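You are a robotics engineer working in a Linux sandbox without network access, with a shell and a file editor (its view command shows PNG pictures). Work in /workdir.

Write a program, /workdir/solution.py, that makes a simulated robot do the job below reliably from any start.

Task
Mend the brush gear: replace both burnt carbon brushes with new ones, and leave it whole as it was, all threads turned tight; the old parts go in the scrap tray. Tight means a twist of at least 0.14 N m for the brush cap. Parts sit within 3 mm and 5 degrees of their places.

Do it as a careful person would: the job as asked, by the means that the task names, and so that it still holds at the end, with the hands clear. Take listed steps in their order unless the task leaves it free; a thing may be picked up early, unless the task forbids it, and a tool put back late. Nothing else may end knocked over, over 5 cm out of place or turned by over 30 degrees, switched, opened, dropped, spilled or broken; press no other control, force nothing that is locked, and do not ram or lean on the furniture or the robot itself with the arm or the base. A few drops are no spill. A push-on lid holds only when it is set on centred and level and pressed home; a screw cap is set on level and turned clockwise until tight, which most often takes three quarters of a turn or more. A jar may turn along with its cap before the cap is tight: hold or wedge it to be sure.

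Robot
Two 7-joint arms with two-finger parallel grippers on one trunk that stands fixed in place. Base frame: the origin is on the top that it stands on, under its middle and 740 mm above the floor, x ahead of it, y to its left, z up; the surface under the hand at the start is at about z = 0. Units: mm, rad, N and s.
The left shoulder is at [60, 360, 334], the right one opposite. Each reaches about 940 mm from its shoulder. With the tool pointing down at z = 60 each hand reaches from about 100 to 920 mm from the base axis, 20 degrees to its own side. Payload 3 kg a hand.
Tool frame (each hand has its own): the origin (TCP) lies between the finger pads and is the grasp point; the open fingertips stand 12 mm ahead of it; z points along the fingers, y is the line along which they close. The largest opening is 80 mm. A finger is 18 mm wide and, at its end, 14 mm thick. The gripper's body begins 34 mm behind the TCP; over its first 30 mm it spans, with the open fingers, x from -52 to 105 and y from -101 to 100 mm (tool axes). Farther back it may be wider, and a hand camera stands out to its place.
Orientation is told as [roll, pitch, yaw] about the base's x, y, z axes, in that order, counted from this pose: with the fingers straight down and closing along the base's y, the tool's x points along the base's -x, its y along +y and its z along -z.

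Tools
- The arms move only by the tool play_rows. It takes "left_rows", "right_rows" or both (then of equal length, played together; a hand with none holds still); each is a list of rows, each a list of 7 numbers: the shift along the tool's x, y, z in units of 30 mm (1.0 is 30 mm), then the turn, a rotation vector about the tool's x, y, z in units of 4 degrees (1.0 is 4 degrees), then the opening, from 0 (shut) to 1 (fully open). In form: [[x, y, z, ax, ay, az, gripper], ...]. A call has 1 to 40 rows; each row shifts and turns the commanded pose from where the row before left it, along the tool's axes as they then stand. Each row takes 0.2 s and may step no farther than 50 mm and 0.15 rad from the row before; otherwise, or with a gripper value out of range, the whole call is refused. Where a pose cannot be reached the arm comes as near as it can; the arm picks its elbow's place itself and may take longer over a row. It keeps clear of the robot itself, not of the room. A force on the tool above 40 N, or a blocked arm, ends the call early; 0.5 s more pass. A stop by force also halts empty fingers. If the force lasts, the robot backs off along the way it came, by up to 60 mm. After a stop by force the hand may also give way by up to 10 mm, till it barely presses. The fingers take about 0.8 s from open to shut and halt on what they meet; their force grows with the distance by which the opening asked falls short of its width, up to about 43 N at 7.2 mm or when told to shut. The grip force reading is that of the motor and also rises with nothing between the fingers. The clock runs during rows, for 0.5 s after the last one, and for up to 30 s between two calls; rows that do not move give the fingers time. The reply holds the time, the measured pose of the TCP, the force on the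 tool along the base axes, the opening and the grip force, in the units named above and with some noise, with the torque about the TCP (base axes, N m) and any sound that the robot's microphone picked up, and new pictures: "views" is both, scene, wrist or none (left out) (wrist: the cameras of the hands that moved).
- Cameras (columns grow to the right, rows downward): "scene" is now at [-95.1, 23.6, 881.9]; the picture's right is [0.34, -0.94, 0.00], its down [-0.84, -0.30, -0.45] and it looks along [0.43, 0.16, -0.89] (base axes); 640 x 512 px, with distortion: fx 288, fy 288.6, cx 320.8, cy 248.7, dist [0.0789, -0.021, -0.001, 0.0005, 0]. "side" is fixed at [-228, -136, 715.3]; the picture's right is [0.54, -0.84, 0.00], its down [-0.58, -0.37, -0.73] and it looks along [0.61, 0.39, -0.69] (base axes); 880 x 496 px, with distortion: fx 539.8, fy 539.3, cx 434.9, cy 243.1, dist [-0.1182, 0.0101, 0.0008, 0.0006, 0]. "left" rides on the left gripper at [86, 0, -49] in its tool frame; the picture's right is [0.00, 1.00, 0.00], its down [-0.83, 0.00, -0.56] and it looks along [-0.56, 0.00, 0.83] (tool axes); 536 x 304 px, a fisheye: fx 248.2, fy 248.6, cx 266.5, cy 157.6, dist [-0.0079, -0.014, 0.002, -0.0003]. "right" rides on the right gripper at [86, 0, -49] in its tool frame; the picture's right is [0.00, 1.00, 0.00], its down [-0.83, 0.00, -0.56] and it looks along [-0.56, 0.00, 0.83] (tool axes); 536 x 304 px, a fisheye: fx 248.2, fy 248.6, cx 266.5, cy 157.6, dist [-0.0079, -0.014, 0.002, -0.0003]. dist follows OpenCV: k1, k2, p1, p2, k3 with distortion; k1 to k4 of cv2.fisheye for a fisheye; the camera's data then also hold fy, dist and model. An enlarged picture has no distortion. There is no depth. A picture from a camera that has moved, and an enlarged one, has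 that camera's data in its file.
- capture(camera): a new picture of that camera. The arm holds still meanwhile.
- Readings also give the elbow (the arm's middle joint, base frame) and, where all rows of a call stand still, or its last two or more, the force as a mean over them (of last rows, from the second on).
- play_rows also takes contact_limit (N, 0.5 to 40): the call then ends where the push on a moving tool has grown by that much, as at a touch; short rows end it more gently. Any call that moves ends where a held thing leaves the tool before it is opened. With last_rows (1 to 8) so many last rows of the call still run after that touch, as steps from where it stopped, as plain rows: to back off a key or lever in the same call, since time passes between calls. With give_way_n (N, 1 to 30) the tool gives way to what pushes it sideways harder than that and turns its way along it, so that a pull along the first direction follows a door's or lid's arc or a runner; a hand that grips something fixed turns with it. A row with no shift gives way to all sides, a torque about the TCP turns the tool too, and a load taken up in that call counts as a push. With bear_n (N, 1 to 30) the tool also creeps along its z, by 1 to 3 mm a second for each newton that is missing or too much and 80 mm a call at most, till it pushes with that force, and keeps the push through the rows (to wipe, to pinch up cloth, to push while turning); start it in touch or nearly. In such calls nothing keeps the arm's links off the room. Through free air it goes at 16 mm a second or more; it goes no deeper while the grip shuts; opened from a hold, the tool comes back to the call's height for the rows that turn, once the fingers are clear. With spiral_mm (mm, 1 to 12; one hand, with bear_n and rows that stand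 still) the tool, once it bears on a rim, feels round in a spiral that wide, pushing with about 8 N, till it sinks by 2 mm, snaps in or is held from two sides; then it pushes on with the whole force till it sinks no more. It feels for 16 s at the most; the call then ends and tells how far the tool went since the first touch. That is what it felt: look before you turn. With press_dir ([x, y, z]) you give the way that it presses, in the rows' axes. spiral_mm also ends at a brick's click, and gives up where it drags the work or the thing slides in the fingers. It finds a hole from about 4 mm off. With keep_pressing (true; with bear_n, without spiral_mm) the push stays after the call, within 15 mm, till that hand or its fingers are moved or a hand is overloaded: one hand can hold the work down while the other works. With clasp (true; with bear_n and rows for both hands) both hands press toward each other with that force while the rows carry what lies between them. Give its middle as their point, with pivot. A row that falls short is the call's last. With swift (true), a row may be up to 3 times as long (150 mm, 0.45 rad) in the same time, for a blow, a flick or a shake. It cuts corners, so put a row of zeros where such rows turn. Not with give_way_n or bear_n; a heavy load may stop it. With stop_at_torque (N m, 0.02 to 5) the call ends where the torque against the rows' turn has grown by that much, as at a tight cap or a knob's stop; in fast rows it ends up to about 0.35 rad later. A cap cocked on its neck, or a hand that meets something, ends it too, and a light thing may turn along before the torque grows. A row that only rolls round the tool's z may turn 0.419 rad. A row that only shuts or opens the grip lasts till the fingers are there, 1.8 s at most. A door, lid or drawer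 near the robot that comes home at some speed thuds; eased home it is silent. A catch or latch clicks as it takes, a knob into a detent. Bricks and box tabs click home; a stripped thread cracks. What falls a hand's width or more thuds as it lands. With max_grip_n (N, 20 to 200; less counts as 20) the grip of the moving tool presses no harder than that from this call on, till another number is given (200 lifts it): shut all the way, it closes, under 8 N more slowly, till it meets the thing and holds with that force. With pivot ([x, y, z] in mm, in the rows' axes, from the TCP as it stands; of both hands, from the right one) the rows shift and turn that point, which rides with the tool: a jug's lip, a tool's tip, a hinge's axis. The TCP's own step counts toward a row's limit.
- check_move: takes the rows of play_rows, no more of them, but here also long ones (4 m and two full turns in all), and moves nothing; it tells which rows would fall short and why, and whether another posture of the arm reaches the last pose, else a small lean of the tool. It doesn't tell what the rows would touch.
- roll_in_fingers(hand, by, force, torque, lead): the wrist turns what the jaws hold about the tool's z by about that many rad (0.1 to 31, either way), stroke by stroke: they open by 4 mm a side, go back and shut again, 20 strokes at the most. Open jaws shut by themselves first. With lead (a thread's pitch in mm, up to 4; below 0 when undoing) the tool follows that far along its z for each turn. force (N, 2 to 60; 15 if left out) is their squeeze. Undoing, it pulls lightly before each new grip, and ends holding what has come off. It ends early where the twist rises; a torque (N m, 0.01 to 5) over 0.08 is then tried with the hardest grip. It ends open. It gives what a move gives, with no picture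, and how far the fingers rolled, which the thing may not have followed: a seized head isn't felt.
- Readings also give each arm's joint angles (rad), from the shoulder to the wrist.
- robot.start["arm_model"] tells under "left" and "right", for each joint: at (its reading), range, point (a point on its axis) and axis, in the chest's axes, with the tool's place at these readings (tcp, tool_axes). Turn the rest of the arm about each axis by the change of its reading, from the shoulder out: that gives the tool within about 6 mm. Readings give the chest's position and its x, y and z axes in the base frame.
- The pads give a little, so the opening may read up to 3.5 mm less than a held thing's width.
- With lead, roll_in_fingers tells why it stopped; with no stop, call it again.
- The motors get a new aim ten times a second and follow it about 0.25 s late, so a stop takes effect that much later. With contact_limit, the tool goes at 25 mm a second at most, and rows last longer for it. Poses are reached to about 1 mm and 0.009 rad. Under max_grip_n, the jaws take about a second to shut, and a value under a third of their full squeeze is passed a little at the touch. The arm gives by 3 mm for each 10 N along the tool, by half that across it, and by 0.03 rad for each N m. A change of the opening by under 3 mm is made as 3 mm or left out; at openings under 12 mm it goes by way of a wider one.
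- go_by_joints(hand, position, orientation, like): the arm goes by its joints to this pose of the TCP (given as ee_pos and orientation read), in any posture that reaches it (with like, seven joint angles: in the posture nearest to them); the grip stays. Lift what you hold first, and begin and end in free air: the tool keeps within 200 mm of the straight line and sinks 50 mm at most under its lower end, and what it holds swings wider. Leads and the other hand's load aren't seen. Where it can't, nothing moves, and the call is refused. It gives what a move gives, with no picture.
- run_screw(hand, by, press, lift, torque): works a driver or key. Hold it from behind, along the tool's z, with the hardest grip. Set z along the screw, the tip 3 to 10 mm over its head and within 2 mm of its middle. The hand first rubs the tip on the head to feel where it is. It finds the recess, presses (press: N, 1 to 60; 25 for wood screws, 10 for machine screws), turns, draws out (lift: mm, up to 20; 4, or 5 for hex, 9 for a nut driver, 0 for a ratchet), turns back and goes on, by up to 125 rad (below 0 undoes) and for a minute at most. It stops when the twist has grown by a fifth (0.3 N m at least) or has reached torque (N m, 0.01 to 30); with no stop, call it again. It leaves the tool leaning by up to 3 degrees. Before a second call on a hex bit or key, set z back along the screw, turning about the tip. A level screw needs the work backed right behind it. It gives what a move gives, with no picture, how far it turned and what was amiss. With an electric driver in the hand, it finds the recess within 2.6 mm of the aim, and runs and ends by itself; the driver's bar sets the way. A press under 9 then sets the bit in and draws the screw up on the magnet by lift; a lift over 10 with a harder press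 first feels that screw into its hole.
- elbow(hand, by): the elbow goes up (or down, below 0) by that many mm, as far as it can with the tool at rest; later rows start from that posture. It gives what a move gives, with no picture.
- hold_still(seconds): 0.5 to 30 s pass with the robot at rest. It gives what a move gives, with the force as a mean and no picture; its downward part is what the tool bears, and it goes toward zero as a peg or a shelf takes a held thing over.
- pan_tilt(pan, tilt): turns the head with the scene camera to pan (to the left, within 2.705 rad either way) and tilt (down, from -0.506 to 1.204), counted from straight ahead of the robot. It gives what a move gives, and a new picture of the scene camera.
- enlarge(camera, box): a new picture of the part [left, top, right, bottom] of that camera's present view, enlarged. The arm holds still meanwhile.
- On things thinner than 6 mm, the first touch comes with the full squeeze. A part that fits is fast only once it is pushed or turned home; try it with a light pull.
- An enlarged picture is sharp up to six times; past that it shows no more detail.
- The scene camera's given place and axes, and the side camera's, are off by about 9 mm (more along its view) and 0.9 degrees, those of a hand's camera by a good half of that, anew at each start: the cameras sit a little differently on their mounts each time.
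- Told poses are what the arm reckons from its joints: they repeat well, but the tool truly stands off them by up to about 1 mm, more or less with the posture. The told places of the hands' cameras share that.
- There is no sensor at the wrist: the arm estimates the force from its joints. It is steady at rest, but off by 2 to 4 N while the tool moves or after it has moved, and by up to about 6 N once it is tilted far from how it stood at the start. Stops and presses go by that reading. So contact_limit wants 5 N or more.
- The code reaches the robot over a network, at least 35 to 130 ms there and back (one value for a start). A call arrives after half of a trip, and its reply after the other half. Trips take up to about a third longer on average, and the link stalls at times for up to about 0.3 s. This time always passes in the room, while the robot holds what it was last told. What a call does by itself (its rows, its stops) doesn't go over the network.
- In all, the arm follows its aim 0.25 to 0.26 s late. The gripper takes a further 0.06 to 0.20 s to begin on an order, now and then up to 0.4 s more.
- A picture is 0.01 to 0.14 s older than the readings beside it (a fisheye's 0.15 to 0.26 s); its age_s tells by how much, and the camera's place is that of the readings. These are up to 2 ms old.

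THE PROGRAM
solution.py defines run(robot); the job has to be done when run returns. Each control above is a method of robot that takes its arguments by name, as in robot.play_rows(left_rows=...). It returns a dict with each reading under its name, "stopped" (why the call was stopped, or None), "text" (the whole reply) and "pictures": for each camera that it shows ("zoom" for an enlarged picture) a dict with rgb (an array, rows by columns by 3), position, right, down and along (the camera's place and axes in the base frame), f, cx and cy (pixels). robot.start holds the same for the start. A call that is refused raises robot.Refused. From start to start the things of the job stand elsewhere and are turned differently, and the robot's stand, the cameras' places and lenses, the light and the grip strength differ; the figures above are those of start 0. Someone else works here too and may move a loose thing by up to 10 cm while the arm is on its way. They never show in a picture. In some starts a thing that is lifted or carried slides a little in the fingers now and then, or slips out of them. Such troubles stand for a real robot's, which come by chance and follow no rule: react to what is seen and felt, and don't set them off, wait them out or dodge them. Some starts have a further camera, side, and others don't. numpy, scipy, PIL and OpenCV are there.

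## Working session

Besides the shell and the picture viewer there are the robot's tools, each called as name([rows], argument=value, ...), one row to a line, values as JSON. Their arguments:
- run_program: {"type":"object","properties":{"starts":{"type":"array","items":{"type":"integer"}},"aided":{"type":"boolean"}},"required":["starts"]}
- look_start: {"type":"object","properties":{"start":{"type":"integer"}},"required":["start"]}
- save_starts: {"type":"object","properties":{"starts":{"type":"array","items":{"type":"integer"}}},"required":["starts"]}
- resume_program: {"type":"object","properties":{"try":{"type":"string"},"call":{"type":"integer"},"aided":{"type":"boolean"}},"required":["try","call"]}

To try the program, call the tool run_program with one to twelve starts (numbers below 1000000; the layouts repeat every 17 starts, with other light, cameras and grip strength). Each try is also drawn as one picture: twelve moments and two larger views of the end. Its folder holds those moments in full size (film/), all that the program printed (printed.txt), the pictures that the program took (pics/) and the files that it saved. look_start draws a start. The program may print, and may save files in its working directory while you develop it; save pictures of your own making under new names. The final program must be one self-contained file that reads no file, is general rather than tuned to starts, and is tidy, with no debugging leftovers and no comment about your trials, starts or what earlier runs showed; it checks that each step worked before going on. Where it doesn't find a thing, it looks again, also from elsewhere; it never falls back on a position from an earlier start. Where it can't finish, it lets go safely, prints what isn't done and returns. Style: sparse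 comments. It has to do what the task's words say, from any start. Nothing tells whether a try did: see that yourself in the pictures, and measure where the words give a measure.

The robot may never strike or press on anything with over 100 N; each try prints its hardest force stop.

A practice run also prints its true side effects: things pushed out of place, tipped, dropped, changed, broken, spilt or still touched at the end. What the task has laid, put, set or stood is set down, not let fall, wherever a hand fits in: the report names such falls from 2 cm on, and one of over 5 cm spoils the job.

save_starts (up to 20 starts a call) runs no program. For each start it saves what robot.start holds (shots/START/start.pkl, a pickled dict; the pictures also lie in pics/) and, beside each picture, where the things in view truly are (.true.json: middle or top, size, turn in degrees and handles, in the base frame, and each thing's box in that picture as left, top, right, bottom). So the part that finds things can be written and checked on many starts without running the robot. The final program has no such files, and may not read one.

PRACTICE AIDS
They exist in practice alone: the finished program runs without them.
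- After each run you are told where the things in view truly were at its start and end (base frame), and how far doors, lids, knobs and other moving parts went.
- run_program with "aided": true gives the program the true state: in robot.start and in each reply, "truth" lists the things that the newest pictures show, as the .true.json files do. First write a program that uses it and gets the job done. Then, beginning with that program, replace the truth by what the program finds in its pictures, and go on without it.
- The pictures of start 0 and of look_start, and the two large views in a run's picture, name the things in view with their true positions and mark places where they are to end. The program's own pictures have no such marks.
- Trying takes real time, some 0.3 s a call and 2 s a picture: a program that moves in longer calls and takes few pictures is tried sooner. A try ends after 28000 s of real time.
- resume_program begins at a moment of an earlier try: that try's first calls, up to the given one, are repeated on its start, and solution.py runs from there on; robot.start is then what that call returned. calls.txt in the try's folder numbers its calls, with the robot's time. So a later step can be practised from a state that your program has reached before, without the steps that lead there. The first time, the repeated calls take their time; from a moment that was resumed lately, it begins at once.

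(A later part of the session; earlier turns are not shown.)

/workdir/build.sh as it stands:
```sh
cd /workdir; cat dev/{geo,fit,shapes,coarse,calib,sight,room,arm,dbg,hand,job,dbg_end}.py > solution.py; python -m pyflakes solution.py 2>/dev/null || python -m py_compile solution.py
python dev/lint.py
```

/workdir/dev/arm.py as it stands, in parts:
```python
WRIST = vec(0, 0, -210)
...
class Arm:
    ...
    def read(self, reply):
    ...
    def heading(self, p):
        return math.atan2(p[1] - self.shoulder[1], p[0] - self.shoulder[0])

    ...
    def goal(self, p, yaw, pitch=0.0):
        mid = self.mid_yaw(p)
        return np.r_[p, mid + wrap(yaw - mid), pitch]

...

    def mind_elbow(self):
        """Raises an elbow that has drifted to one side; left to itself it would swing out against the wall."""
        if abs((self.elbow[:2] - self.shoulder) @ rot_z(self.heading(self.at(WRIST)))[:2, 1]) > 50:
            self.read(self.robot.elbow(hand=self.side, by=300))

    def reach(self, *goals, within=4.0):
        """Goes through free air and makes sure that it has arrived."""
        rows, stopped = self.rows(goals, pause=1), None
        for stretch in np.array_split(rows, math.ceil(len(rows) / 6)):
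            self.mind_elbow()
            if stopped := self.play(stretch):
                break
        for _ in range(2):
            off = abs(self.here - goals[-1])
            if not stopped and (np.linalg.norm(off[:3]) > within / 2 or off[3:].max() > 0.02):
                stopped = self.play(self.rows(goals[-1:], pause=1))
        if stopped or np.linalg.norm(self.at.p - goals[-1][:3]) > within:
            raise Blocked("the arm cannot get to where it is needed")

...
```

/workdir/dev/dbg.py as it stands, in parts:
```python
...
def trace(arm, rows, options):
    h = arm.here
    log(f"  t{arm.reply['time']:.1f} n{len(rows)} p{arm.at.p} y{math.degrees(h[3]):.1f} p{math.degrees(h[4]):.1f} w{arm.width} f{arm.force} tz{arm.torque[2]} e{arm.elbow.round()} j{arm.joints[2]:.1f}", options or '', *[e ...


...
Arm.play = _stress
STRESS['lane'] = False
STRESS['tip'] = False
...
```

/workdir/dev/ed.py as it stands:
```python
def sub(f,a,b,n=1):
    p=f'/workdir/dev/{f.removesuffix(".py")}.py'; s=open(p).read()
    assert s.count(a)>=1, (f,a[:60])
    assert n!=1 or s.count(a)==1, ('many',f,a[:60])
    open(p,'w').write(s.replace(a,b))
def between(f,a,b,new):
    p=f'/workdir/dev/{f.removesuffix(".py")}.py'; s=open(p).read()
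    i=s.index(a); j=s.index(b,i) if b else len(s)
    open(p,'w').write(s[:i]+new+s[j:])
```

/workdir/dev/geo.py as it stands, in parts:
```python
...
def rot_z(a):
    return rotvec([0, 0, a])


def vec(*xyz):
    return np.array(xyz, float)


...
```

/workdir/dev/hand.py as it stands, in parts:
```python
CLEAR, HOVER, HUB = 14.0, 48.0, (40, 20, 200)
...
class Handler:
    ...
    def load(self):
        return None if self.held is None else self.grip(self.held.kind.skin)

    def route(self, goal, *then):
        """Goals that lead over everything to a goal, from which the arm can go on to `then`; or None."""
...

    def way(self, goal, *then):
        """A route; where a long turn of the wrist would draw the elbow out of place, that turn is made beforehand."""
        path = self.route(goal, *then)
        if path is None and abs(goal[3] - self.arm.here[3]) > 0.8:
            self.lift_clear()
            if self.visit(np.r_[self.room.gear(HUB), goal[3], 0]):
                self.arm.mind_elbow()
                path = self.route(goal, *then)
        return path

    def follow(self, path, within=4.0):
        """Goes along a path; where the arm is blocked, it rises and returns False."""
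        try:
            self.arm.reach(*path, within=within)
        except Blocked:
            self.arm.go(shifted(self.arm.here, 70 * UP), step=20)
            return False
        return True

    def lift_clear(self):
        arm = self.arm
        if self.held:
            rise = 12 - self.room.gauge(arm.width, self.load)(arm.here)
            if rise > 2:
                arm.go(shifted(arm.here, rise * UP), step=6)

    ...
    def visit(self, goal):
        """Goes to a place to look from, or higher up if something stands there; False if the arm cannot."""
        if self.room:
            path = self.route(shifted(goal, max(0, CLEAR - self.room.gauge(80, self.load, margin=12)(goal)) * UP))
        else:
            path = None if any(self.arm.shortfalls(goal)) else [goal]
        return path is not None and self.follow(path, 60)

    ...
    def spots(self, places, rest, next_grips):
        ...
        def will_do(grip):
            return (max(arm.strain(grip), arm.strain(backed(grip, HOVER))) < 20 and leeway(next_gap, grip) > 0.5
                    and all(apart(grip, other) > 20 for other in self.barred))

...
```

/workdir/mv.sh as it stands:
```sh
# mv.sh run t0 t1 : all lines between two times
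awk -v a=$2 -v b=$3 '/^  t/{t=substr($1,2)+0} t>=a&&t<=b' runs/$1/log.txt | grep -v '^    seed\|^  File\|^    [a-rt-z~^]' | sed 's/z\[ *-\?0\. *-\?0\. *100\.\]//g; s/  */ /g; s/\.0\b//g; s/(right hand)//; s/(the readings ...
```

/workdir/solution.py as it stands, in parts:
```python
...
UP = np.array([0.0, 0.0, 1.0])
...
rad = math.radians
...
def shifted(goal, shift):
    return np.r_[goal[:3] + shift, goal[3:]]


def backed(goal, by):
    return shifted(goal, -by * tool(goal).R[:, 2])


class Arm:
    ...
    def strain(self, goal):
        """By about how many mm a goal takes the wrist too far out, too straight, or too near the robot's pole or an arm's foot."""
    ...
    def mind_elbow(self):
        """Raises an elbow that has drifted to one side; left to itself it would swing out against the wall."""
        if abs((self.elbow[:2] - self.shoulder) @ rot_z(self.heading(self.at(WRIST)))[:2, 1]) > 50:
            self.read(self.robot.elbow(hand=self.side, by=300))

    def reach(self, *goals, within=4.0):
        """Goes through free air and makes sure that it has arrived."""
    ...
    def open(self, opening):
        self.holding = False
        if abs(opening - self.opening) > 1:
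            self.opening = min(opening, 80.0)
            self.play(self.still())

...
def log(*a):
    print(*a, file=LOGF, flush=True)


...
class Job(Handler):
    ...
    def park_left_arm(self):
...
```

run_program(starts=[63,65,97,99], aided=true)

```text
start 63: the program ran to its end; ended at 609 s after 403 calls; force stops 0; side effects: none; picture: runs/049_start63/film.png
truly, at the start (base frame, mm): new carbon brush middle [296.0, 248.0, 23.0], turned 165.0 degrees; new carbon brush middle [406.0, 158.0, 6.0], turned 85.0 degrees; brush guard middle [290.0, 64.0, 104.0], turned -135.0 degrees; scrap top [484.0, 214.0, 4.0], turned -146.0 degrees; leaflet middle [561.0, -9.0, 133.0], turned -127.0 degrees; yellow coil middle [523.0, 460.0, 12.0], turned -116.0 degrees; blue coil middle [590.0, 392.0, 12.0], turned -139.0 degrees; blue coil middle [590.0, 534.0, 12.0], turned -150.0 degrees; scrap tray middle [484.0, 214.0, 15.0], turned -146.0 degrees; hand nut middle [633.0, 315.0, 8.0], turned -135.0 degrees; red coil middle [654.0, 463.0, 12.0], turned -155.0 degrees
truly, at the end (base frame, mm): new carbon brush middle [265.0, 39.0, 81.0], turned -134.0 degrees; new carbon brush middle [315.0, 88.0, 81.0], turned -135.0 degrees; brush guard middle [290.0, 64.0, 104.0], turned -135.0 degrees; burnt carbon brush middle [464.0, 200.0, 27.0], turned -135.0 degrees; scrap top [484.0, 214.0, 4.0], turned -146.0 degrees; leaflet middle [561.0, -9.0, 133.0], turned -127.0 degrees; scrap tray middle [484.0, 214.0, 15.0], turned -146.0 degrees
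slid new brush 348.4
MISS new brush
end 609.1

start 65: the program ran to its end; ended at 1025 s after 732 calls; force stops 0; side effects: none; picture: runs/049_start65/film.png
truly, at the start (base frame, mm): new carbon brush middle [399.0, 200.0, 6.0], turned -172.0 degrees; new carbon brush middle [164.0, 131.0, 23.0], turned 95.0 degrees; brush guard middle [290.0, 64.0, 104.0], turned -135.0 degrees; scrap top [495.0, 240.0, 4.0], turned -128.0 degrees; yellow coil middle [523.0, 460.0, 12.0], turned -116.0 degrees; leaflet middle [612.0, 7.0, 133.0], turned -143.0 degrees; blue coil middle [590.0, 534.0, 12.0], turned -150.0 degrees; blue coil middle [590.0, 392.0, 12.0], turned -139.0 degrees; red coil middle [654.0, 463.0, 12.0], turned -155.0 degrees; scrap tray middle [495.0, 240.0, 15.0], turned -128.0 degrees; hand nut middle [633.0, 315.0, 8.0], turned -135.0 degrees; connection board middle [721.0, 368.0, 9.0], turned -135.0 degrees
truly, at the end (base frame, mm): new carbon brush middle [314.0, 89.0, 81.0], turned 45.0 degrees; new carbon brush middle [265.0, 39.0, 81.0], turned 45.0 degrees; brush guard middle [290.0, 64.0, 104.0], turned -135.0 degrees; burnt carbon brush middle [479.0, 220.0, 27.0], turned -135.0 degrees; burnt carbon brush middle [512.0, 262.0, 27.0], turned -105.0 degrees; scrap top [495.0, 240.0, 4.0], turned -128.0 degrees; leaflet middle [612.0, 7.0, 133.0], turned -143.0 degrees; scrap tray middle [495.0, 240.0, 15.0], turned -128.0 degrees
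LOST a new brush is not in its place
lost new brush [232. 184.   6.] yaw-2.2 z[-99.  12.  -0.] 639.2
found new brush [279.9 227.1   6. ] yaw173.9 z[-99.  11.   0.] 661.1
end 1025.1

start 97: the program ran to its end; ended at 626 s after 413 calls; force stops 1, the hardest at 40 N; side effects: none; picture: runs/049_start97/film.png
truly, at the start (base frame, mm): new carbon brush middle [296.0, 248.0, 23.0], turned 165.0 degrees; new carbon brush middle [406.0, 158.0, 6.0], turned 85.0 degrees; brush guard middle [290.0, 64.0, 104.0], turned -135.0 degrees; scrap top [484.0, 214.0, 4.0], turned -146.0 degrees; leaflet middle [561.0, -9.0, 133.0], turned -127.0 degrees; yellow coil middle [523.0, 460.0, 12.0], turned -116.0 degrees; blue coil middle [590.0, 534.0, 12.0], turned -150.0 degrees; blue coil middle [590.0, 392.0, 12.0], turned -139.0 degrees; red coil middle [654.0, 463.0, 12.0], turned -155.0 degrees; hand nut middle [633.0, 315.0, 8.0], turned -135.0 degrees; scrap tray middle [484.0, 214.0, 15.0], turned -146.0 degrees; connection board middle [721.0, 368.0, 9.0], turned -135.0 degrees
truly, at the end (base frame, mm): new carbon brush middle [265.0, 39.0, 81.0], turned 45.0 degrees; new carbon brush middle [315.0, 89.0, 81.0], turned -135.0 degrees; brush guard middle [290.0, 64.0, 104.0], turned -135.0 degrees; burnt carbon brush middle [465.0, 200.0, 27.0], turned -135.0 degrees; burnt carbon brush middle [506.0, 229.0, 27.0], turned -135.0 degrees; scrap top [484.0, 215.0, 4.0], turned -146.0 degrees; leaflet middle [561.0, -9.0, 133.0], turned -127.0 degrees; scrap tray middle [484.0, 215.0, 15.0], turned -146.0 degrees
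end 626.1

start 99: the program ran to its end; ended at 607 s after 405 calls; force stops 1, the hardest at 40 N; side effects: none; picture: runs/049_start99/film.png
truly, at the start (base frame, mm): new carbon brush middle [399.0, 200.0, 6.0], turned -172.0 degrees; new carbon brush middle [164.0, 131.0, 23.0], turned 95.0 degrees; brush guard middle [290.0, 64.0, 104.0], turned -135.0 degrees; scrap top [495.0, 240.0, 4.0], turned -128.0 degrees; leaflet middle [612.0, 7.0, 133.0], turned -143.0 degrees; yellow coil middle [523.0, 460.0, 12.0], turned -116.0 degrees; blue coil middle [590.0, 392.0, 12.0], turned -139.0 degrees; blue coil middle [590.0, 534.0, 12.0], turned -150.0 degrees; red coil middle [654.0, 463.0, 12.0], turned -155.0 degrees; hand nut middle [633.0, 315.0, 8.0], turned -135.0 degrees; scrap tray middle [495.0, 240.0, 15.0], turned -128.0 degrees; connection board middle [721.0, 368.0, 9.0], turned -135.0 degrees
truly, at the end (base frame, mm): new carbon brush middle [315.0, 88.0, 81.0], turned 45.0 degrees; new carbon brush middle [265.0, 39.0, 81.0], turned 45.0 degrees; brush guard middle [290.0, 64.0, 104.0], turned -135.0 degrees; burnt carbon brush middle [480.0, 219.0, 27.0], turned -135.0 degrees; burnt carbon brush middle [512.0, 261.0, 27.0], turned -105.0 degrees; scrap top [495.0, 240.0, 4.0], turned -128.0 degrees; leaflet middle [612.0, 7.0, 133.0], turned -143.0 degrees; scrap tray middle [495.0, 240.0, 15.0], turned -128.0 degrees
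end 606.5
```

```bash
cd /workdir && grep "GLANCE.*burnt" runs/049_start63/log.txt | cut -c1-190; echo; grep -E "^(STEP|GLANCE|NOTE|LOST|FOUND|REVIEWED|    short)" runs/049_start65/log.txt | sed 's/ -> .* TRUE/ T/; s/z\[ *-\?0\. *-\?0\. *100\.\]//g; s/  */ /g; s/\.0\b//g' | cut -c1-125 | grep -v "burnt\|scrap" | awk '/short/{n++; if(n>2) next} !/short/{n=0} {print}' | head -70; grep -h "NOTE turned" runs/049*/log.txt | cut -c1-18 | tr '\n' ' '; grep -c leant runs/04[79]*/log.txt; grep -h "force on the\|40 N" runs/049_start9[79]/log.txt | cut -c1-260
```

```text
GLANCE 212 burnt brush [465. 199.  27.] yaw45.0 z[  0.   0. 100.] -> [465.7 199.4  27. ] yaw45.1 z[  0.   0. 100.] 0.64 TRUE [464.0, 200.0, 27.0] yaw-135.0 tilt0
GLANCE 232 burnt brush [507.9 228.3  27. ] yaw45.0 z[  0.   0. 100.] -> [508.8 228.2  27. ] yaw45.2 z[  0.   0. 100.] 0.61 TRUE [507.0, 228.0, 27.0] yaw-135.0 tilt0

STEP finding the parts 0 call 0
STEP standing the new brushes up 50.9 call 45
NOTE grips 0
NOTE grips 23
GLANCE 49 new brush [396.8 201.2 6. ] yaw82.1 z[14. 99. 0.] T [399, 200, 6] yaw-172 tilt90
 short [([191, 218, 62], 22, 12)] row 3, 4, 5, 6 (row 3: the arm would meet the robot's body; short by 12 mm and 0.052 rad; n
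 short [([191, 218, 62], 22, 12)] row 7, 8, 9 (row 7: the arm would meet the robot's body; short by 74 mm and 0 rad; no clear
NOTE grips 1
 short [([191, 201, 16], 52, 48)] row 1, 2, 3 (row 1: the arm would meet the robot's body; short by 57 mm and 0.559 rad; no c
 short [([191, 201, 16], 52, 48)] row 6, 7, 8 (row 6: the arm would meet the robot's body; short by 3 mm and 0 rad; no clear 
NOTE grips 517
GLANCE 75 new brush [178. 184. 6.] yaw147.6 z[61. 79. 0.] T [179, 185, 6] yaw-127 tilt90
 short [([177, 202, 61], 23, 0)] row 2, 3, 4 (row 2: the arm would meet the robot's body; short by 12 mm and 0.332 rad; no cl
 short [([177, 202, 61], 23, 0)] row 5, 6, 7 (row 5: the arm would meet the robot's body; short by 73 mm and 0 rad; no clear 
NOTE grips 121
GLANCE 132 new brush [163.2 132.1 23. ] yaw91.2 T [164, 131, 23] yaw95 tilt0
NOTE grips 1
 short [([193, 186, 16], 173, 48)] row 4, 5, 6 (row 4: the arm would meet the other arm; short by 27 mm and 0.105 rad; no cle
 short [([193, 186, 16], 173, 48)] row 7, 8, 9 (row 7: the arm would meet the robot's body; short by 50 mm and 0 rad; no clea
NOTE grips 528
GLANCE 157 new brush [214. 184. 6.] yaw82.4 z[-99. 12. 0.] T [213, 184, 6] yaw-7 tilt90
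 short [([175, 201, 61], 23, 0)] row 5, 6, 7, 8 (row 5: the arm would meet the robot's body; short by 9 mm and 0.524 rad; no 
 short [([175, 201, 61], 23, 0)] row 8, 9, 10, 11 (row 8: the arm would meet the robot's body; short by 3 mm and 0 rad; no cl
STEP taking off the guard 220.8 call 208
STEP unscrewing cap 1 247.9 call 227
STEP unscrewing cap 2 310.6 call 262
STEP fitting new brush 1 446.1 call 351
NOTE grips 1
 short [([193, 187, 16], 173, 48)] row 3, 4, 5 (row 3: the arm would meet the other arm; short by 66 mm and 0.157 rad; no cle
 short [([193, 187, 16], 173, 48)] row 6, 7, 8 (row 6: the arm would meet the robot's body; short by 51 mm and 0 rad; no clea
NOTE grips 497
GLANCE 358 new brush [214. 184. 6.] yaw-98 z[-99. 12. -0.] T [215, 187, 6] yaw-6 tilt90
 short [([196, -266, 61], 53, 0)] row 4, 5, 6, 7, 8 (row 4: joint 4 at its end (1 is at the shoulder); short by 8 mm and 0.03
 short [([196, -266, 61], 53, 0)] row 5, 7, 8, 9, 10 (row 5: joint 4 at its end (1 is at the shoulder); short by 14 mm and 0.
NOTE grips 36
GLANCE 385 brush cap [250. 238. 14.] yaw-29.4 T [257, 232, 14] yaw-134 tilt0
NOTE grips 33
GLANCE 388 brush cap [254.9 232.8 14. ] yaw1 T [257, 232, 14] yaw-134 tilt0
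NOTE grips 0
NOTE grips 362
GLANCE 407 new brush [214. 166. 6.] yaw-12 z[ 99. -13. 0.] T [214, 165, 6] yaw173 tilt90
 short [([146, 186, 61], 23, 0)] row 2, 3, 4, 5 (row 2: the arm would meet the robot's body; short by 16 mm and 0.122 rad; no
 short [([146, 186, 61], 23, 0)] row 5, 6, 7, 8 (row 5: the arm would meet the robot's body; short by 16 mm and 0 rad; no cle
NOTE grips 32
GLANCE 436 guard [304. 328. 19.4] yaw45.2 T [304, 329, 30] yaw-135 tilt0
NOTE grips 1
 short [([211, 186, 16], 173, 48)] row 8, 9, 10, 11 (row 8: the arm would meet the other arm; short by 9 mm and 0.087 rad; no
 short [([211, 186, 16], 173, 48)] row 12, 13, 14 (row 12: the arm would meet the robot's body; short by 40 mm and 0 rad; no 
NOTE grips 409
GLANCE 470 new brush [232. 184. 6.] yaw-2.2 z[-99. 12. -0.] T [272, 219, 6] yaw-76 tilt90
NOTE LOST a new brush is not in its place
LOST new brush [232. 184. 6.] yaw-2.2 z[-99. 12. -0.] TRUE [272, 219, 6] yaw-76 tilt90 
NOTE on seat 0.023332657541330133 3
FOUND new brush [279.9 227.1 6. ] yaw173.9 z[-99. 11. 0.] TRUE [281, 226, 6] yaw-9 tilt90 
NOTE grips 0
NOTE grips 353
GLANCE 493 new brush [279.9 227.1 6. ] yaw173.9 z[-99. 11. 0.] T [281, 226, 6] yaw-9 tilt90
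 short [([181, 204, 61], 204, 0)] row 7, 8, 9, 10 (row 7: the arm would meet the robot's body; short by 4 mm and 0.175 rad; n
 short [([181, 204, 61], 204, 0)] row 10, 11, 12, 13 (row 10: the arm would meet the robot's body; short by 8 mm and 0 rad; n
NOTE grips 1
 short [([235, 344, 16], -6, 48)] row 1, 2, 3, 4, 5, 6, 7 (row 1: the arm would meet the other arm; short by 9 mm and 0.576 r
GLANCE 541 new brush [214. 346. 6.] yaw4.8 z[ 99. -11. -0.] T [212, 346, 6] yaw174 tilt90
 short [([239, 218, 80], 234, -42)] row 3, 4, 5, 6, 7, 8, 9, 10 (row 3: the arm would meet the other arm; short by 10 mm and 
 short [([220, 192, 72], 234, -42)] row 3, 4, 5, 6, 7, 8, 9 (row 3: the arm would meet the other arm; short by 11 mm and 0.29
NOTE grips 147
GLANCE 567 new brush [214. 184. 23.] yaw-125.8 T [216, 185, 23] yaw54 tilt0
STEP fitting new brush 2 779.1 call 581
NOTE grips 14
GLANCE 585 new brush [322. -68. 23.] yaw34.3 T [322, -68, 23] yaw34 tilt0
STEP screwing on cap 1 804.1 call 600
NOTE turned 3.0033 NOTE turned 3.0116 NOTE turned 2.9976 NOTE turned 3.0156 NOTE turned 3.2677 NOTE turned 3.0452 NOTE turned 3.1368 NOTE turned 3.0878 runs/047_start63/log.txt:0
runs/047_start65/log.txt:0
runs/047_start71/log.txt:0
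runs/047_start76/log.txt:0
runs/047_start80/log.txt:0
runs/047_start82/log.txt:0
runs/047_start83/log.txt:0
runs/047_start84/log.txt:0
runs/049_start63/log.txt:0
runs/049_start65/log.txt:0
runs/049_start97/log.txt:0
runs/049_start99/log.txt:0
  t106.3 n17 p[138.1 126.5  14.1] y228.1 p-11.9 w19.2 f[-1.5 -0.7  0.3] tz0.13 e[ 151. -143.  560.] j0.3 {'contact_limit': 6} stopped in row 10 (right hand): the force on the tool changed by as much as was asked
  t143.5 n16 p[238.6 226.6  45.8] y227.8 p-42.0 w19.0 f[-3.  -0.8  1.9] tz0.32 e[217. -84. 412.] j0.4 {'contact_limit': 6} stopped in row 10 (right hand): the force on the tool changed by as much as was asked
  t172.0 n17 p[178.5 130.7  56.1] y75.1 p-0.0 w13.5 f[-0.7 -0.9  0.3] tz-0.01 e[ 123. -169.  591.] j0.1 {'contact_limit': 6} stopped in row 12 (right hand): the force on the tool changed by as much as was asked
  t221.0 n6 p[315.5  90.2 104.7] y240.6 p0.0 w37.2 f[ 1.7  0.1 -2.5] tz-0.03 e[ 194. -237.  605.] j0.5 {'contact_limit': 12} stopped in row 5 (right hand): the force on the tool changed by as much as was asked
  t250.3 n17 p[304.2 -86.5  18.7] y120.6 p0.2 w37.2 f[-0.7 -0.2  0.5] tz-0.05 e[ 212. -254.  603.] j0.1 {'contact_limit': 6} stopped in row 12 (right hand): the force on the tool changed by as much as was asked
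  t301.2 n6 p[265.3  39.3 104.9] y243.0 p0.0 w37.2 f[-0.7 -4.5 -0.3] tz-0.1 e[ 147. -255.  631.] j0.4 {'contact_limit': 12} stopped in row 5 (right hand): the force on the tool changed by as much as was asked
  t325.7 n17 p[304.6 327.9  18.3] y243.0 p-0.0 w37.2 f[ 0.6 -1.1  0.8] tz0.0 e[183. -75. 434.] j0.1 {'contact_limit': 6} stopped in row 13 (right hand): the force on the tool changed by as much as was asked
  t353.2 n16 p[463.4 200.8  47.1] y135.1 p-0.1 w12.0 f[-1.2  0.   0.3] tz0.04 e[ 207. -112.  487.] j-0.2 {'contact_limit': 6} stopped in row 12 (right hand): the force on the tool changed by as much as was asked
  t377.0 n16 p[506.1 229.9  47.8] y135.1 p-0.1 w12.0 f[-0.9 -0.4  1.3] tz0.08 e[ 230. -103.  443.] j-0.1 {'contact_limit': 6} stopped in row 12 (right hand): the force on the tool changed by as much as was asked
  t398.7 n18 p[314.4  89.9 130.7] y135.1 p0.1 w12.0 f[-0.6 -1.1  1.3] tz-0.02 e[ 123. -216.  620.] j-0.2 {'contact_limit': 6} stopped in row 6 (right hand): the force on the tool changed by as much as was asked
  t426.0 n19 p[264.8  40.1 129.9] y45.1 p-0.1 w19.5 f[-1.5 -1.   0.3] tz-0.02 e[ 102. -255.  640.] j-0.3 {'contact_limit': 6} stopped in row 6 (right hand): the force on the tool changed by as much as was asked
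  t458.9 n12 p[313.9  91.  107.6] y240.6 p-0.2 w37.2 f[ 0.   0.1 -0.2] tz0.05 e[ 110. -191.  609.] j-0.4 {'contact_limit': 5} stopped in row 12 (right hand): the force on the tool changed by as much as was asked
  t539.4 n13 p[265.9  40.  107.8] y243.1 p-0.2 w37.2 f[-0.8  0.7 -0.5] tz-0.09 e[ 131. -248.  633.] j0.2 {'contact_limit': 5} stopped in row 13 (right hand): the force on the tool passed its limit at 40 N (the readings are from after the stop)
  t616.5 n11 p[290.4  65.  131.4] y225.1 p-0.2 w13.5 f[-0.7 -1.3 -0.2] tz0.02 e[ 142. -252.  631.] j0.3 {'contact_limit': 8} stopped in row 8 (right hand): the force on the tool changed by as much as was asked
  t82.2 n17 p[186.5 172.7  14.8] y52.5 p12.0 w19.2 f[-0.6  0.1  0. ] tz0.12 e[  96. -108.  538.] j-0.1 {'contact_limit': 6} stopped in row 12 (right hand): the force on the tool changed by as much as was asked
  t113.3 n16 p[220.2 209.3  44.3] y232.4 p-41.9 w19.2 f[-0.8  1.5  2.1] tz0.22 e[197. -83. 439.] j0.2 {'contact_limit': 6} stopped in row 11 (right hand): the force on the tool changed by as much as was asked
  t142.2 n17 p[304.3 327.8  56. ] y45.0 p0.1 w13.3 f[ 0.3 -0.2  1.3] tz0.1 e[157. -74. 459.] j-0.0 {'contact_limit': 6} stopped in row 12 (right hand): the force on the tool changed by as much as was asked
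  t189.2 n6 p[315.7  89.9 105.1] y240.5 p0.0 w37.4 f[ 3.5 -0.8  0. ] tz0.06 e[ 192. -236.  606.] j0.5 {'contact_limit': 12} stopped in row 6 (right hand): the force on the tool changed by as much as was asked
  t214.9 n17 p[ 305.3 -104.1   18.6] y150.5 p0.0 w37.4 f[-0.9  1.6  0.6] tz0.05 e[ 207. -255.  606.] j0.1 {'contact_limit': 6} stopped in row 12 (right hand): the force on the tool changed by as much as was asked
  t268.9 n6 p[265.8  40.1 104.3] y242.9 p0.0 w37.4 f[ 0.9  0.2 -0.1] tz0.2 e[ 172. -268.  627.] j0.7 {'contact_limit': 12} stopped in row 4 (right hand): the force on the tool changed by as much as was asked
  t297.6 n16 p[ 339.7 -176.3   18.4] y92.9 p-0.0 w37.4 f[0.1 1.6 0.4] tz0.11 e[ 205. -266.  611.] j-0.0 {'contact_limit': 6} stopped in row 10 (right hand): the force on the tool changed by as much as was asked
  t323.1 n17 p[479.8 220.3  48.5] y135.0 p0.0 w11.8 f[ 0.5 -0.3  0.7] tz0.12 e[ 255. -134.  466.] j0.2 {'contact_limit': 6} stopped in row 12 (right hand): the force on the tool changed by as much as was asked
  t349.6 n17 p[511.8 261.9  48.2] y165.0 p-0.0 w11.8 f[-2.   1.4 -0.1] tz-0.15 e[ 271. -120.  402.] j0.3 {'contact_limit': 6} stopped in row 12 (right hand): the force on the tool changed by as much as was asked
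  t372.4 n19 p[314.9  89.5 130.2] y135.0 p-0.1 w11.8 f[-1.2  0.7 -0.3] tz0.05 e[ 158. -236.  620.] j0.3 {'contact_limit': 6} stopped in row 6 (right hand): the force on the tool changed by as much as was asked
  t403.7 n19 p[265.1  39.3 131.6] y135.0 p-0.1 w11.8 f[-0.2 -0.6  0.1] tz-0.01 e[ 113. -262.  641.] j0.1 {'contact_limit': 6} stopped in row 4 (right hand): the force on the tool changed by as much as was asked
  t431.8 n13 p[314.3  90.3 107.2] y240.5 p0.1 w37.0 f[-0.5  0.4  1.4] tz0.04 e[ 147. -211.  611.] j0.0 {'contact_limit': 5} stopped in row 13 (right hand): the force on the tool changed by as much as was asked
  t514.4 n12 p[265.3  38.6 107.5] y242.9 p0.1 w37.4 f[-0.2  2.2  1. ] tz-0.04 e[ 138. -253.  633.] j0.3 {'contact_limit': 5} stopped in row 12 (right hand): the force on the tool passed its limit at 40 N (the readings are from after the stop)
  t596.0 n11 p[290.4  64.5 131. ] y225.0 p0.0 w13.3 f[0.1 0.1 1.3] tz0.06 e[ 142. -252.  631.] j0.4 {'contact_limit': 8} stopped in row 8 (right hand): the force on the tool changed by as much as was asked
```

```bash
cd /workdir && bash mv.sh 049_start65 70 92 150 | grep -v "^ short" | head -12; cat > dev/exp_slant.py <<'E'


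def run(robot):
    import pickle
    job = Job(robot); arm = job.arm
    job.park_left_arm()
    arm.reach(shifted(arm.here, UP * max(0, 340 - arm.at.p[2])))
    log('X', robot.start['chest position'], arm.shoulder)
    out = []
    for yaw in (-40, -10, 20, 50, 80, 110, 140, 170, 200, 230):
        arm.reach(np.r_[304, 106, 200, rad(yaw), 0]); arm.mind_elbow()
        log('X', yaw, arm.elbow, np.round(arm.joints, 2).tolist())
        for pitch, z in ((0, 16), (48, 16), (-42, 44)):
            for x in range(120, 361, 40):
                for y in range(140, 381, 60):
                    g = np.r_[x, y, z, rad(yaw), rad(pitch)]
                    s = max(arm.strain(g), arm.strain(backed(g, 48)))
                    if s > 45: continue
                    h = backed(g, 48)
                    goals = [np.r_[h[:2], 200, h[3:]], h, g]
                    rows = np.array(arm.rows(goals, 150, 0.7)).tolist()
                    t = robot.check_move(right_rows=rows).get('right hand would fall short', '')
                    out.append((g, s, '.' if not t else 'b' if 'body' in t else 'o' if 'other arm' in t else 'r'))
    pickle.dump(out, open('out.pkl', 'wb'))
E
cat dev/{geo,fit,shapes,coarse,calib,sight,room,arm,dbg,hand,job,exp_slant}.py > solution.py
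```

```text
 t71.5 n6 p[395.5 185.3 15.1] y82.4 p12 w32.2 f[-0.3 0.5 3.9] e[ 197. -104. 484.] j-0.1 {'cl': 12}
 t72.7 n2 p[395.4 185.5 14.6] y82.4 p12 w19.3 f[-0.7 0.9 4.6] e[ 197. -104. 484.] j-0.1 {'max_grip_n': 200}
 t75.8 n3 p[395.2 185.4 26. ] y82.4 p12 w19.3 f[-0.9 -0.6 1.5] e[ 196. -107. 491.] j-0.1 
 t77.8 n6 p[383.9 175.5 199.9] y74.9 p10.5 w19.3 f[0.6 1.4 2. ] e[ 164. -170. 579.] j-0.1 
 t79.4 n5 p[325.4 126.4 199.5] y37.4 p3 w19.3 f[0. 1.3 0.5] e[ 124. -227. 625.] j-0.1 
 t81 n5 p[303. 107.1 199.7] y22.4 p0 w19.3 f[0.6 0.7 0.5] e[ 110. -251. 638.] j-0.2 
 t83.5 n6 p[168. 172. 199.1] y52.4 p12 w19.3 f[ 0.3 -0.2 1. ] e[ 98. -206. 620.] j0 
 t85.1 n5 p[168.7 172.4 42.8] y52.4 p12 w19.3 f[-2.1 1. 0.7] e[ 113. -129. 558.] j0 
 t86.7 n5 p[168. 170.9 26.3] y52.4 p12 w19.3 f[-0.6 -0.4 4. ] e[ 116. -121. 549.] j0 {'cl': 8}
 t89.4 n16 p[169.2 172.2 14.4] y52.4 p12 w19.3 f[-0.3 -0.6 4. ] e[ 118. -115. 542.] j0 {'cl': 6} stopped in row 10 : the force on the tool changed by 
 t90.6 n1 p[169.2 172.1 14.3] y52.4 p12 w37.2 f[-0.3 -0.4 3.3] e[ 118. -115. 542.] j0 
 t91.9 n3 p[173.4 177.8 53.5] y52.4 p12 w37.2 f[-1.8 1.9 1.7] e[ 115. -131. 561.] j0 
```

run_program(starts=[65,63], aided=true)

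```text
start 65: the program ran to its end; ended at 86 s after 480 calls; force stops 0; side effects: none; picture: runs/050_start65/film.png
truly, at the start (base frame, mm): new carbon brush middle [399.0, 200.0, 6.0], turned -172.0 degrees; new carbon brush middle [164.0, 131.0, 23.0], turned 95.0 degrees; brush guard middle [290.0, 64.0, 104.0], turned -135.0 degrees; scrap top [495.0, 240.0, 4.0], turned -128.0 degrees; yellow coil middle [523.0, 460.0, 12.0], turned -116.0 degrees; leaflet middle [612.0, 7.0, 133.0], turned -143.0 degrees; blue coil middle [590.0, 534.0, 12.0], turned -150.0 degrees; blue coil middle [590.0, 392.0, 12.0], turned -139.0 degrees; red coil middle [654.0, 463.0, 12.0], turned -155.0 degrees; scrap tray middle [495.0, 240.0, 15.0], turned -128.0 degrees; hand nut middle [633.0, 315.0, 8.0], turned -135.0 degrees; connection board middle [721.0, 368.0, 9.0], turned -135.0 degrees
truly, at the end (base frame, mm): new carbon brush middle [399.0, 200.0, 6.0], turned -172.0 degrees; new carbon brush middle [164.0, 131.0, 23.0], turned 95.0 degrees; brush guard middle [290.0, 64.0, 104.0], turned -135.0 degrees; scrap top [495.0, 240.0, 4.0], turned -128.0 degrees; scrap tray middle [495.0, 240.0, 15.0], turned -128.0 degrees; leaflet middle [612.0, 7.0, 133.0], turned -143.0 degrees; hand nut middle [633.0, 315.0, 8.0], turned -135.0 degrees; blue coil middle [590.0, 392.0, 12.0], turned -139.0 degrees

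start 63: the program ran to its end; ended at 71 s after 481 calls; force stops 0; side effects: none; picture: runs/050_start63/film.png
truly, at the start (base frame, mm): new carbon brush middle [296.0, 248.0, 23.0], turned 165.0 degrees; new carbon brush middle [406.0, 158.0, 6.0], turned 85.0 degrees; brush guard middle [290.0, 64.0, 104.0], turned -135.0 degrees; scrap top [484.0, 214.0, 4.0], turned -146.0 degrees; leaflet middle [561.0, -9.0, 133.0], turned -127.0 degrees; yellow coil middle [523.0, 460.0, 12.0], turned -116.0 degrees; blue coil middle [590.0, 392.0, 12.0], turned -139.0 degrees; blue coil middle [590.0, 534.0, 12.0], turned -150.0 degrees; scrap tray middle [484.0, 214.0, 15.0], turned -146.0 degrees; hand nut middle [633.0, 315.0, 8.0], turned -135.0 degrees; red coil middle [654.0, 463.0, 12.0], turned -155.0 degrees
truly, at the end (base frame, mm): new carbon brush middle [296.0, 248.0, 23.0], turned 165.0 degrees; new carbon brush middle [406.0, 158.0, 6.0], turned 85.0 degrees; brush guard middle [290.0, 64.0, 104.0], turned -135.0 degrees; scrap top [484.0, 214.0, 4.0], turned -146.0 degrees; scrap tray middle [484.0, 214.0, 15.0], turned -146.0 degrees; leaflet middle [561.0, -9.0, 133.0], turned -127.0 degrees; hand nut middle [633.0, 315.0, 8.0], turned -135.0 degrees; blue coil middle [590.0, 392.0, 12.0], turned -139.0 degrees
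```

```bash
cd /workdir && grep -h "^X" runs/050_start65/log.txt | cut -c1-120; grep -h "^X" runs/050_start63/log.txt | head -1; python - <<'E'
import pickle,numpy as np
A,B=(pickle.load(open(f'runs/050_start{s}/out.pkl','rb')) for s in (65,63))
B={tuple(g.round(2)):r for g,s,r in B}
T={}
for g,s,r in A: T[round(np.degrees(g[4])),round(np.degrees(g[3])),int(g[0]),int(g[1])]=f'{r}{B.get(tuple(g.round(2)),"?")}{s:<2.0f}'
for p in (0,48,-42):
  for yaw in range(-40,231,30):
    rows=[' '.join(T.get((p,yaw,x,y),'    ') for x in range(120,361,40)) for y in range(140,381,60)]
    if ''.join(rows).strip() and (p or yaw in (-10,50,140,230)):
        print('pitch',p,'yaw',yaw)
        for y,r in zip(range(140,381,60),rows):
            if r.strip(): print('  ',y,r.rstrip())
E
```

```text
X [-0.1, 0.0, 334.0] [  60. -360.]
X -40 [ 126.8 -259.1  636.9] [0.76, 0.13, 0.33, 2.29, -0.06, 0.73, 1.83]
X -10 [ 128.  -259.9  638. ] [0.72, 0.13, 0.37, 2.29, -0.08, 0.73, 1.31]
X 20 [ 129.9 -261.   637. ] [0.68, 0.13, 0.4, 2.29, -0.08, 0.73, 0.8]
X 50 [ 131.9 -262.1  636.9] [0.64, 0.14, 0.45, 2.29, -0.09, 0.73, 0.28]
X 80 [ 133.9 -263.   636.9] [0.6, 0.14, 0.49, 2.29, -0.09, 0.73, -0.24]
X 110 [ 135.1 -264.1  636.9] [0.56, 0.14, 0.54, 2.29, -0.1, 0.74, -0.76]
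X 140 [ 137.  -265.1  636.9] [0.51, 0.14, 0.58, 2.29, -0.12, 0.74, -1.27]
X 170 [ 139.8 -265.8  636.1] [0.46, 0.15, 0.63, 2.29, -0.13, 0.74, -1.78]
X 200 [ 143.2 -266.9  636.2] [0.41, 0.16, 0.68, 2.28, -0.15, 0.74, -2.3]
X 230 [ 145.9 -269.   636.1] [0.35, 0.16, 0.74, 2.29, -0.17, 0.74, -2.81]
X [-0.1, 0.1, 333.9] [  60. -360.]
pitch 0 yaw -10
   140 ..38 ..11 ..0  ..0  ..0  ..0  ..0
   200           ..27 ..0  ..0  ..0  ..0
   260                bb34 ..0  ..0  ..0
   320                     ..16 ..0  ..0
   380                     ..19 ..22 ..36
pitch 0 yaw 50
   140 ..38 ..11 ..0  ..0  ..0  ..0  ..0
   200           ..27 ..0  ..0  ..0  ..0
   260                ..34 ..0  ..0  ..0
   320                     ..16 ..0  ..0
   380                     ..19 ..22 ..36
pitch 0 yaw 140
   140 ..38 ..11 ..0  ..0  ..0  ..0  ..0
   200           ..27 ..0  ..0  ..0  ..0
   260                ..34 ..0  ..0  ..0
   320                     ..16 ..0  ..0
   380                     ..19 ..22 ..36
pitch 0 yaw 230
   140 ..38 ..11 ..0  ..0  ..0  ..0  ..0
   200           ..27 ..0  ..0  ..0  ..0
   260                ..34 ..0  ..0  ..0
   320                     ..16 ..0  ..0
   380                     ..19 ..22 ..36
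pitch 48 yaw -40
   140           ..42 ..35 ..28 ..21 ..15
   200           ..45 ..38 ..32 ..26 ..20
   260                ..41 ..35 ..29 ..24
   320                ..43 ..38 ..33 ..28
   380                     ..40 ..35 ..31
pitch 48 yaw -10
   140 ..5  ..0  ..0  ..0  ..0  ..0  ..0
   200 ..6  ..0  ..0  ..0  ..0  ..0  ..0
   260 bb7  ..1  ..0  ..0  ..0  ..0  ..7
   320 oo16 bb2  ..0  ..0  ..9  ..30
   380 oo26 oo7  ..23 .r40
pitch 48 yaw 20
   140 ..0  ..0  ..0  ..0  ..0  ..0  ..0
   200 bb7  ..0  ..0  ..0  ..0  ..9  rr32
   260 bb28 bb0  ..0  ..18 rr37
   320 oo33 rr40
pitch 48 yaw 50
   140      ..16 ..0  ..0  ..0  ..0  ..17
   200      bb36 ..0  ..13 rr29
   260      rr42
pitch 48 yaw 80
   140                ..24 ..0  ..0  ..9
   200                oo33 rr34
pitch 48 yaw 110
   140                          ..42 ..2
   200                          oo45 oo20
pitch 48 yaw 170
   140                          ..40 ..23
pitch 48 yaw 200
   140                          ..16 ..7
   200                          ..23 ..0
   260                               ..36
pitch -42 yaw -40
   140                               ..40
pitch -42 yaw -10
   140                          ..30 ..10
pitch -42 yaw 20
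   140                     ..34 ..3  ..0
   200                     ..39 ..12 ..0
   260                               ..30
pitch -42 yaw 110
   140 ..36 ..19 ..2  ..0  ..0  ..0  ..0
   200 ..41 ..28 ..13 ..0  ..0  ..0  ..0
   260      ..34 ..22 ..9  ..0  ..0  ..0
   320      bb39 bb28 ..17 ..6  ..0  ..0
   380           bb33 bb23 ..13 ..3  ..0
pitch -42 yaw 140
   140 ..0  ..0  ..0  ..0  ..0  ..0  ..0
   200 ..0  ..0  ..0  ..0  ..0  ..0  ..0
   260 bb0  ..0  ..0  ..0  ..0  ..0  ..0
   320 bb28 bb0  ..0  ..0  ..0  ..0  ..0
   380      bb21 bb0  ..0  ..0  ..0  ..9
pitch -42 yaw 170
   140 ..0  ..0  ..0  ..0  ..0  ..0  ..0
   200 ..0  ..0  ..0  ..0  ..0  ..0  ..0
   260 bb6  ..0  ..0  ..0  ..0  ..0  ..0
   320 bb31 bb0  ..0  ..0  ..0  ..16 ..38
   380 bb42 bb2  ..11 ..28
pitch -42 yaw 200
   140 ..0  ..0  ..0  ..0  ..0  ..0  ..0
   200 bb18 bb0  ..0  ..0  ..0  ..0  ..9
   260 bb41 bb2  ..0  ..0  ..15 rr36
   320      bb20 ..34
pitch -42 yaw 230
   140      ..19 ..0  ..0  ..0  ..0  ..0
   200      bb43 ..4  ..0  ..4  ..22 rr41
   260           rr29 rr43
```

```bash
cd /workdir/dev && python - <<'E'
from ed import *
between('hand','    def way(self, goal, *then):','    def follow(','''    def way(self, goal, *then):
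        """A route from here or, failing that, from over the gear with the wrist already turned and the elbow reset."""
        path = self.route(goal, *then)
        if path is None:
            self.lift_clear()
            if self.visit(np.r_[self.room.gear(HUB), goal[3], 0]):
                self.arm.shun_pole()
                path = self.route(goal, *then)
        return path

''')
sub('hand',"arm.strain(backed(grip, HOVER))) < 20","arm.strain(backed(grip, HOVER))) < 15")
between('arm','    def mind_elbow(self):','    def reach(','''    def mind_elbow(self):
        """Raises an elbow that has drifted to one side; left to itself it would swing out against the wall."""
        drift = abs((self.elbow[:2] - self.shoulder) @ rot_z(self.heading(self.at(WRIST)))[:2, 1])
        if drift > (50 if np.hypot(*self.elbow[:2]) > 240 else 120):
            self.read(self.robot.elbow(hand=self.side, by=300))

    def shun_pole(self):
        """Sets the upper arm so that the elbow will pass to the right of the robot's pole."""
        like = self.joints + (0.45 - self.joints[2]) * vec(-1, 0, 1, 0, 0, 0, 0)
        with contextlib.suppress(self.robot.Refused):
            self.read(self.robot.go_by_joints(hand=self.side, position=self.at.p.tolist(), like=like.tolist(),
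                                              orientation=self.reply[self.side + "_orientation"]))
            self.axes = self.at.R
            trace(self, [], "SHUN")

''')
sub('dbg',"STRESS['lane'] = False","STRESS['lane'] = True")
E
cd .. && bash build.sh
```

```text
attr? 1072 job __dict__
unused: ['TRUTH', 'VERBOSE']
```

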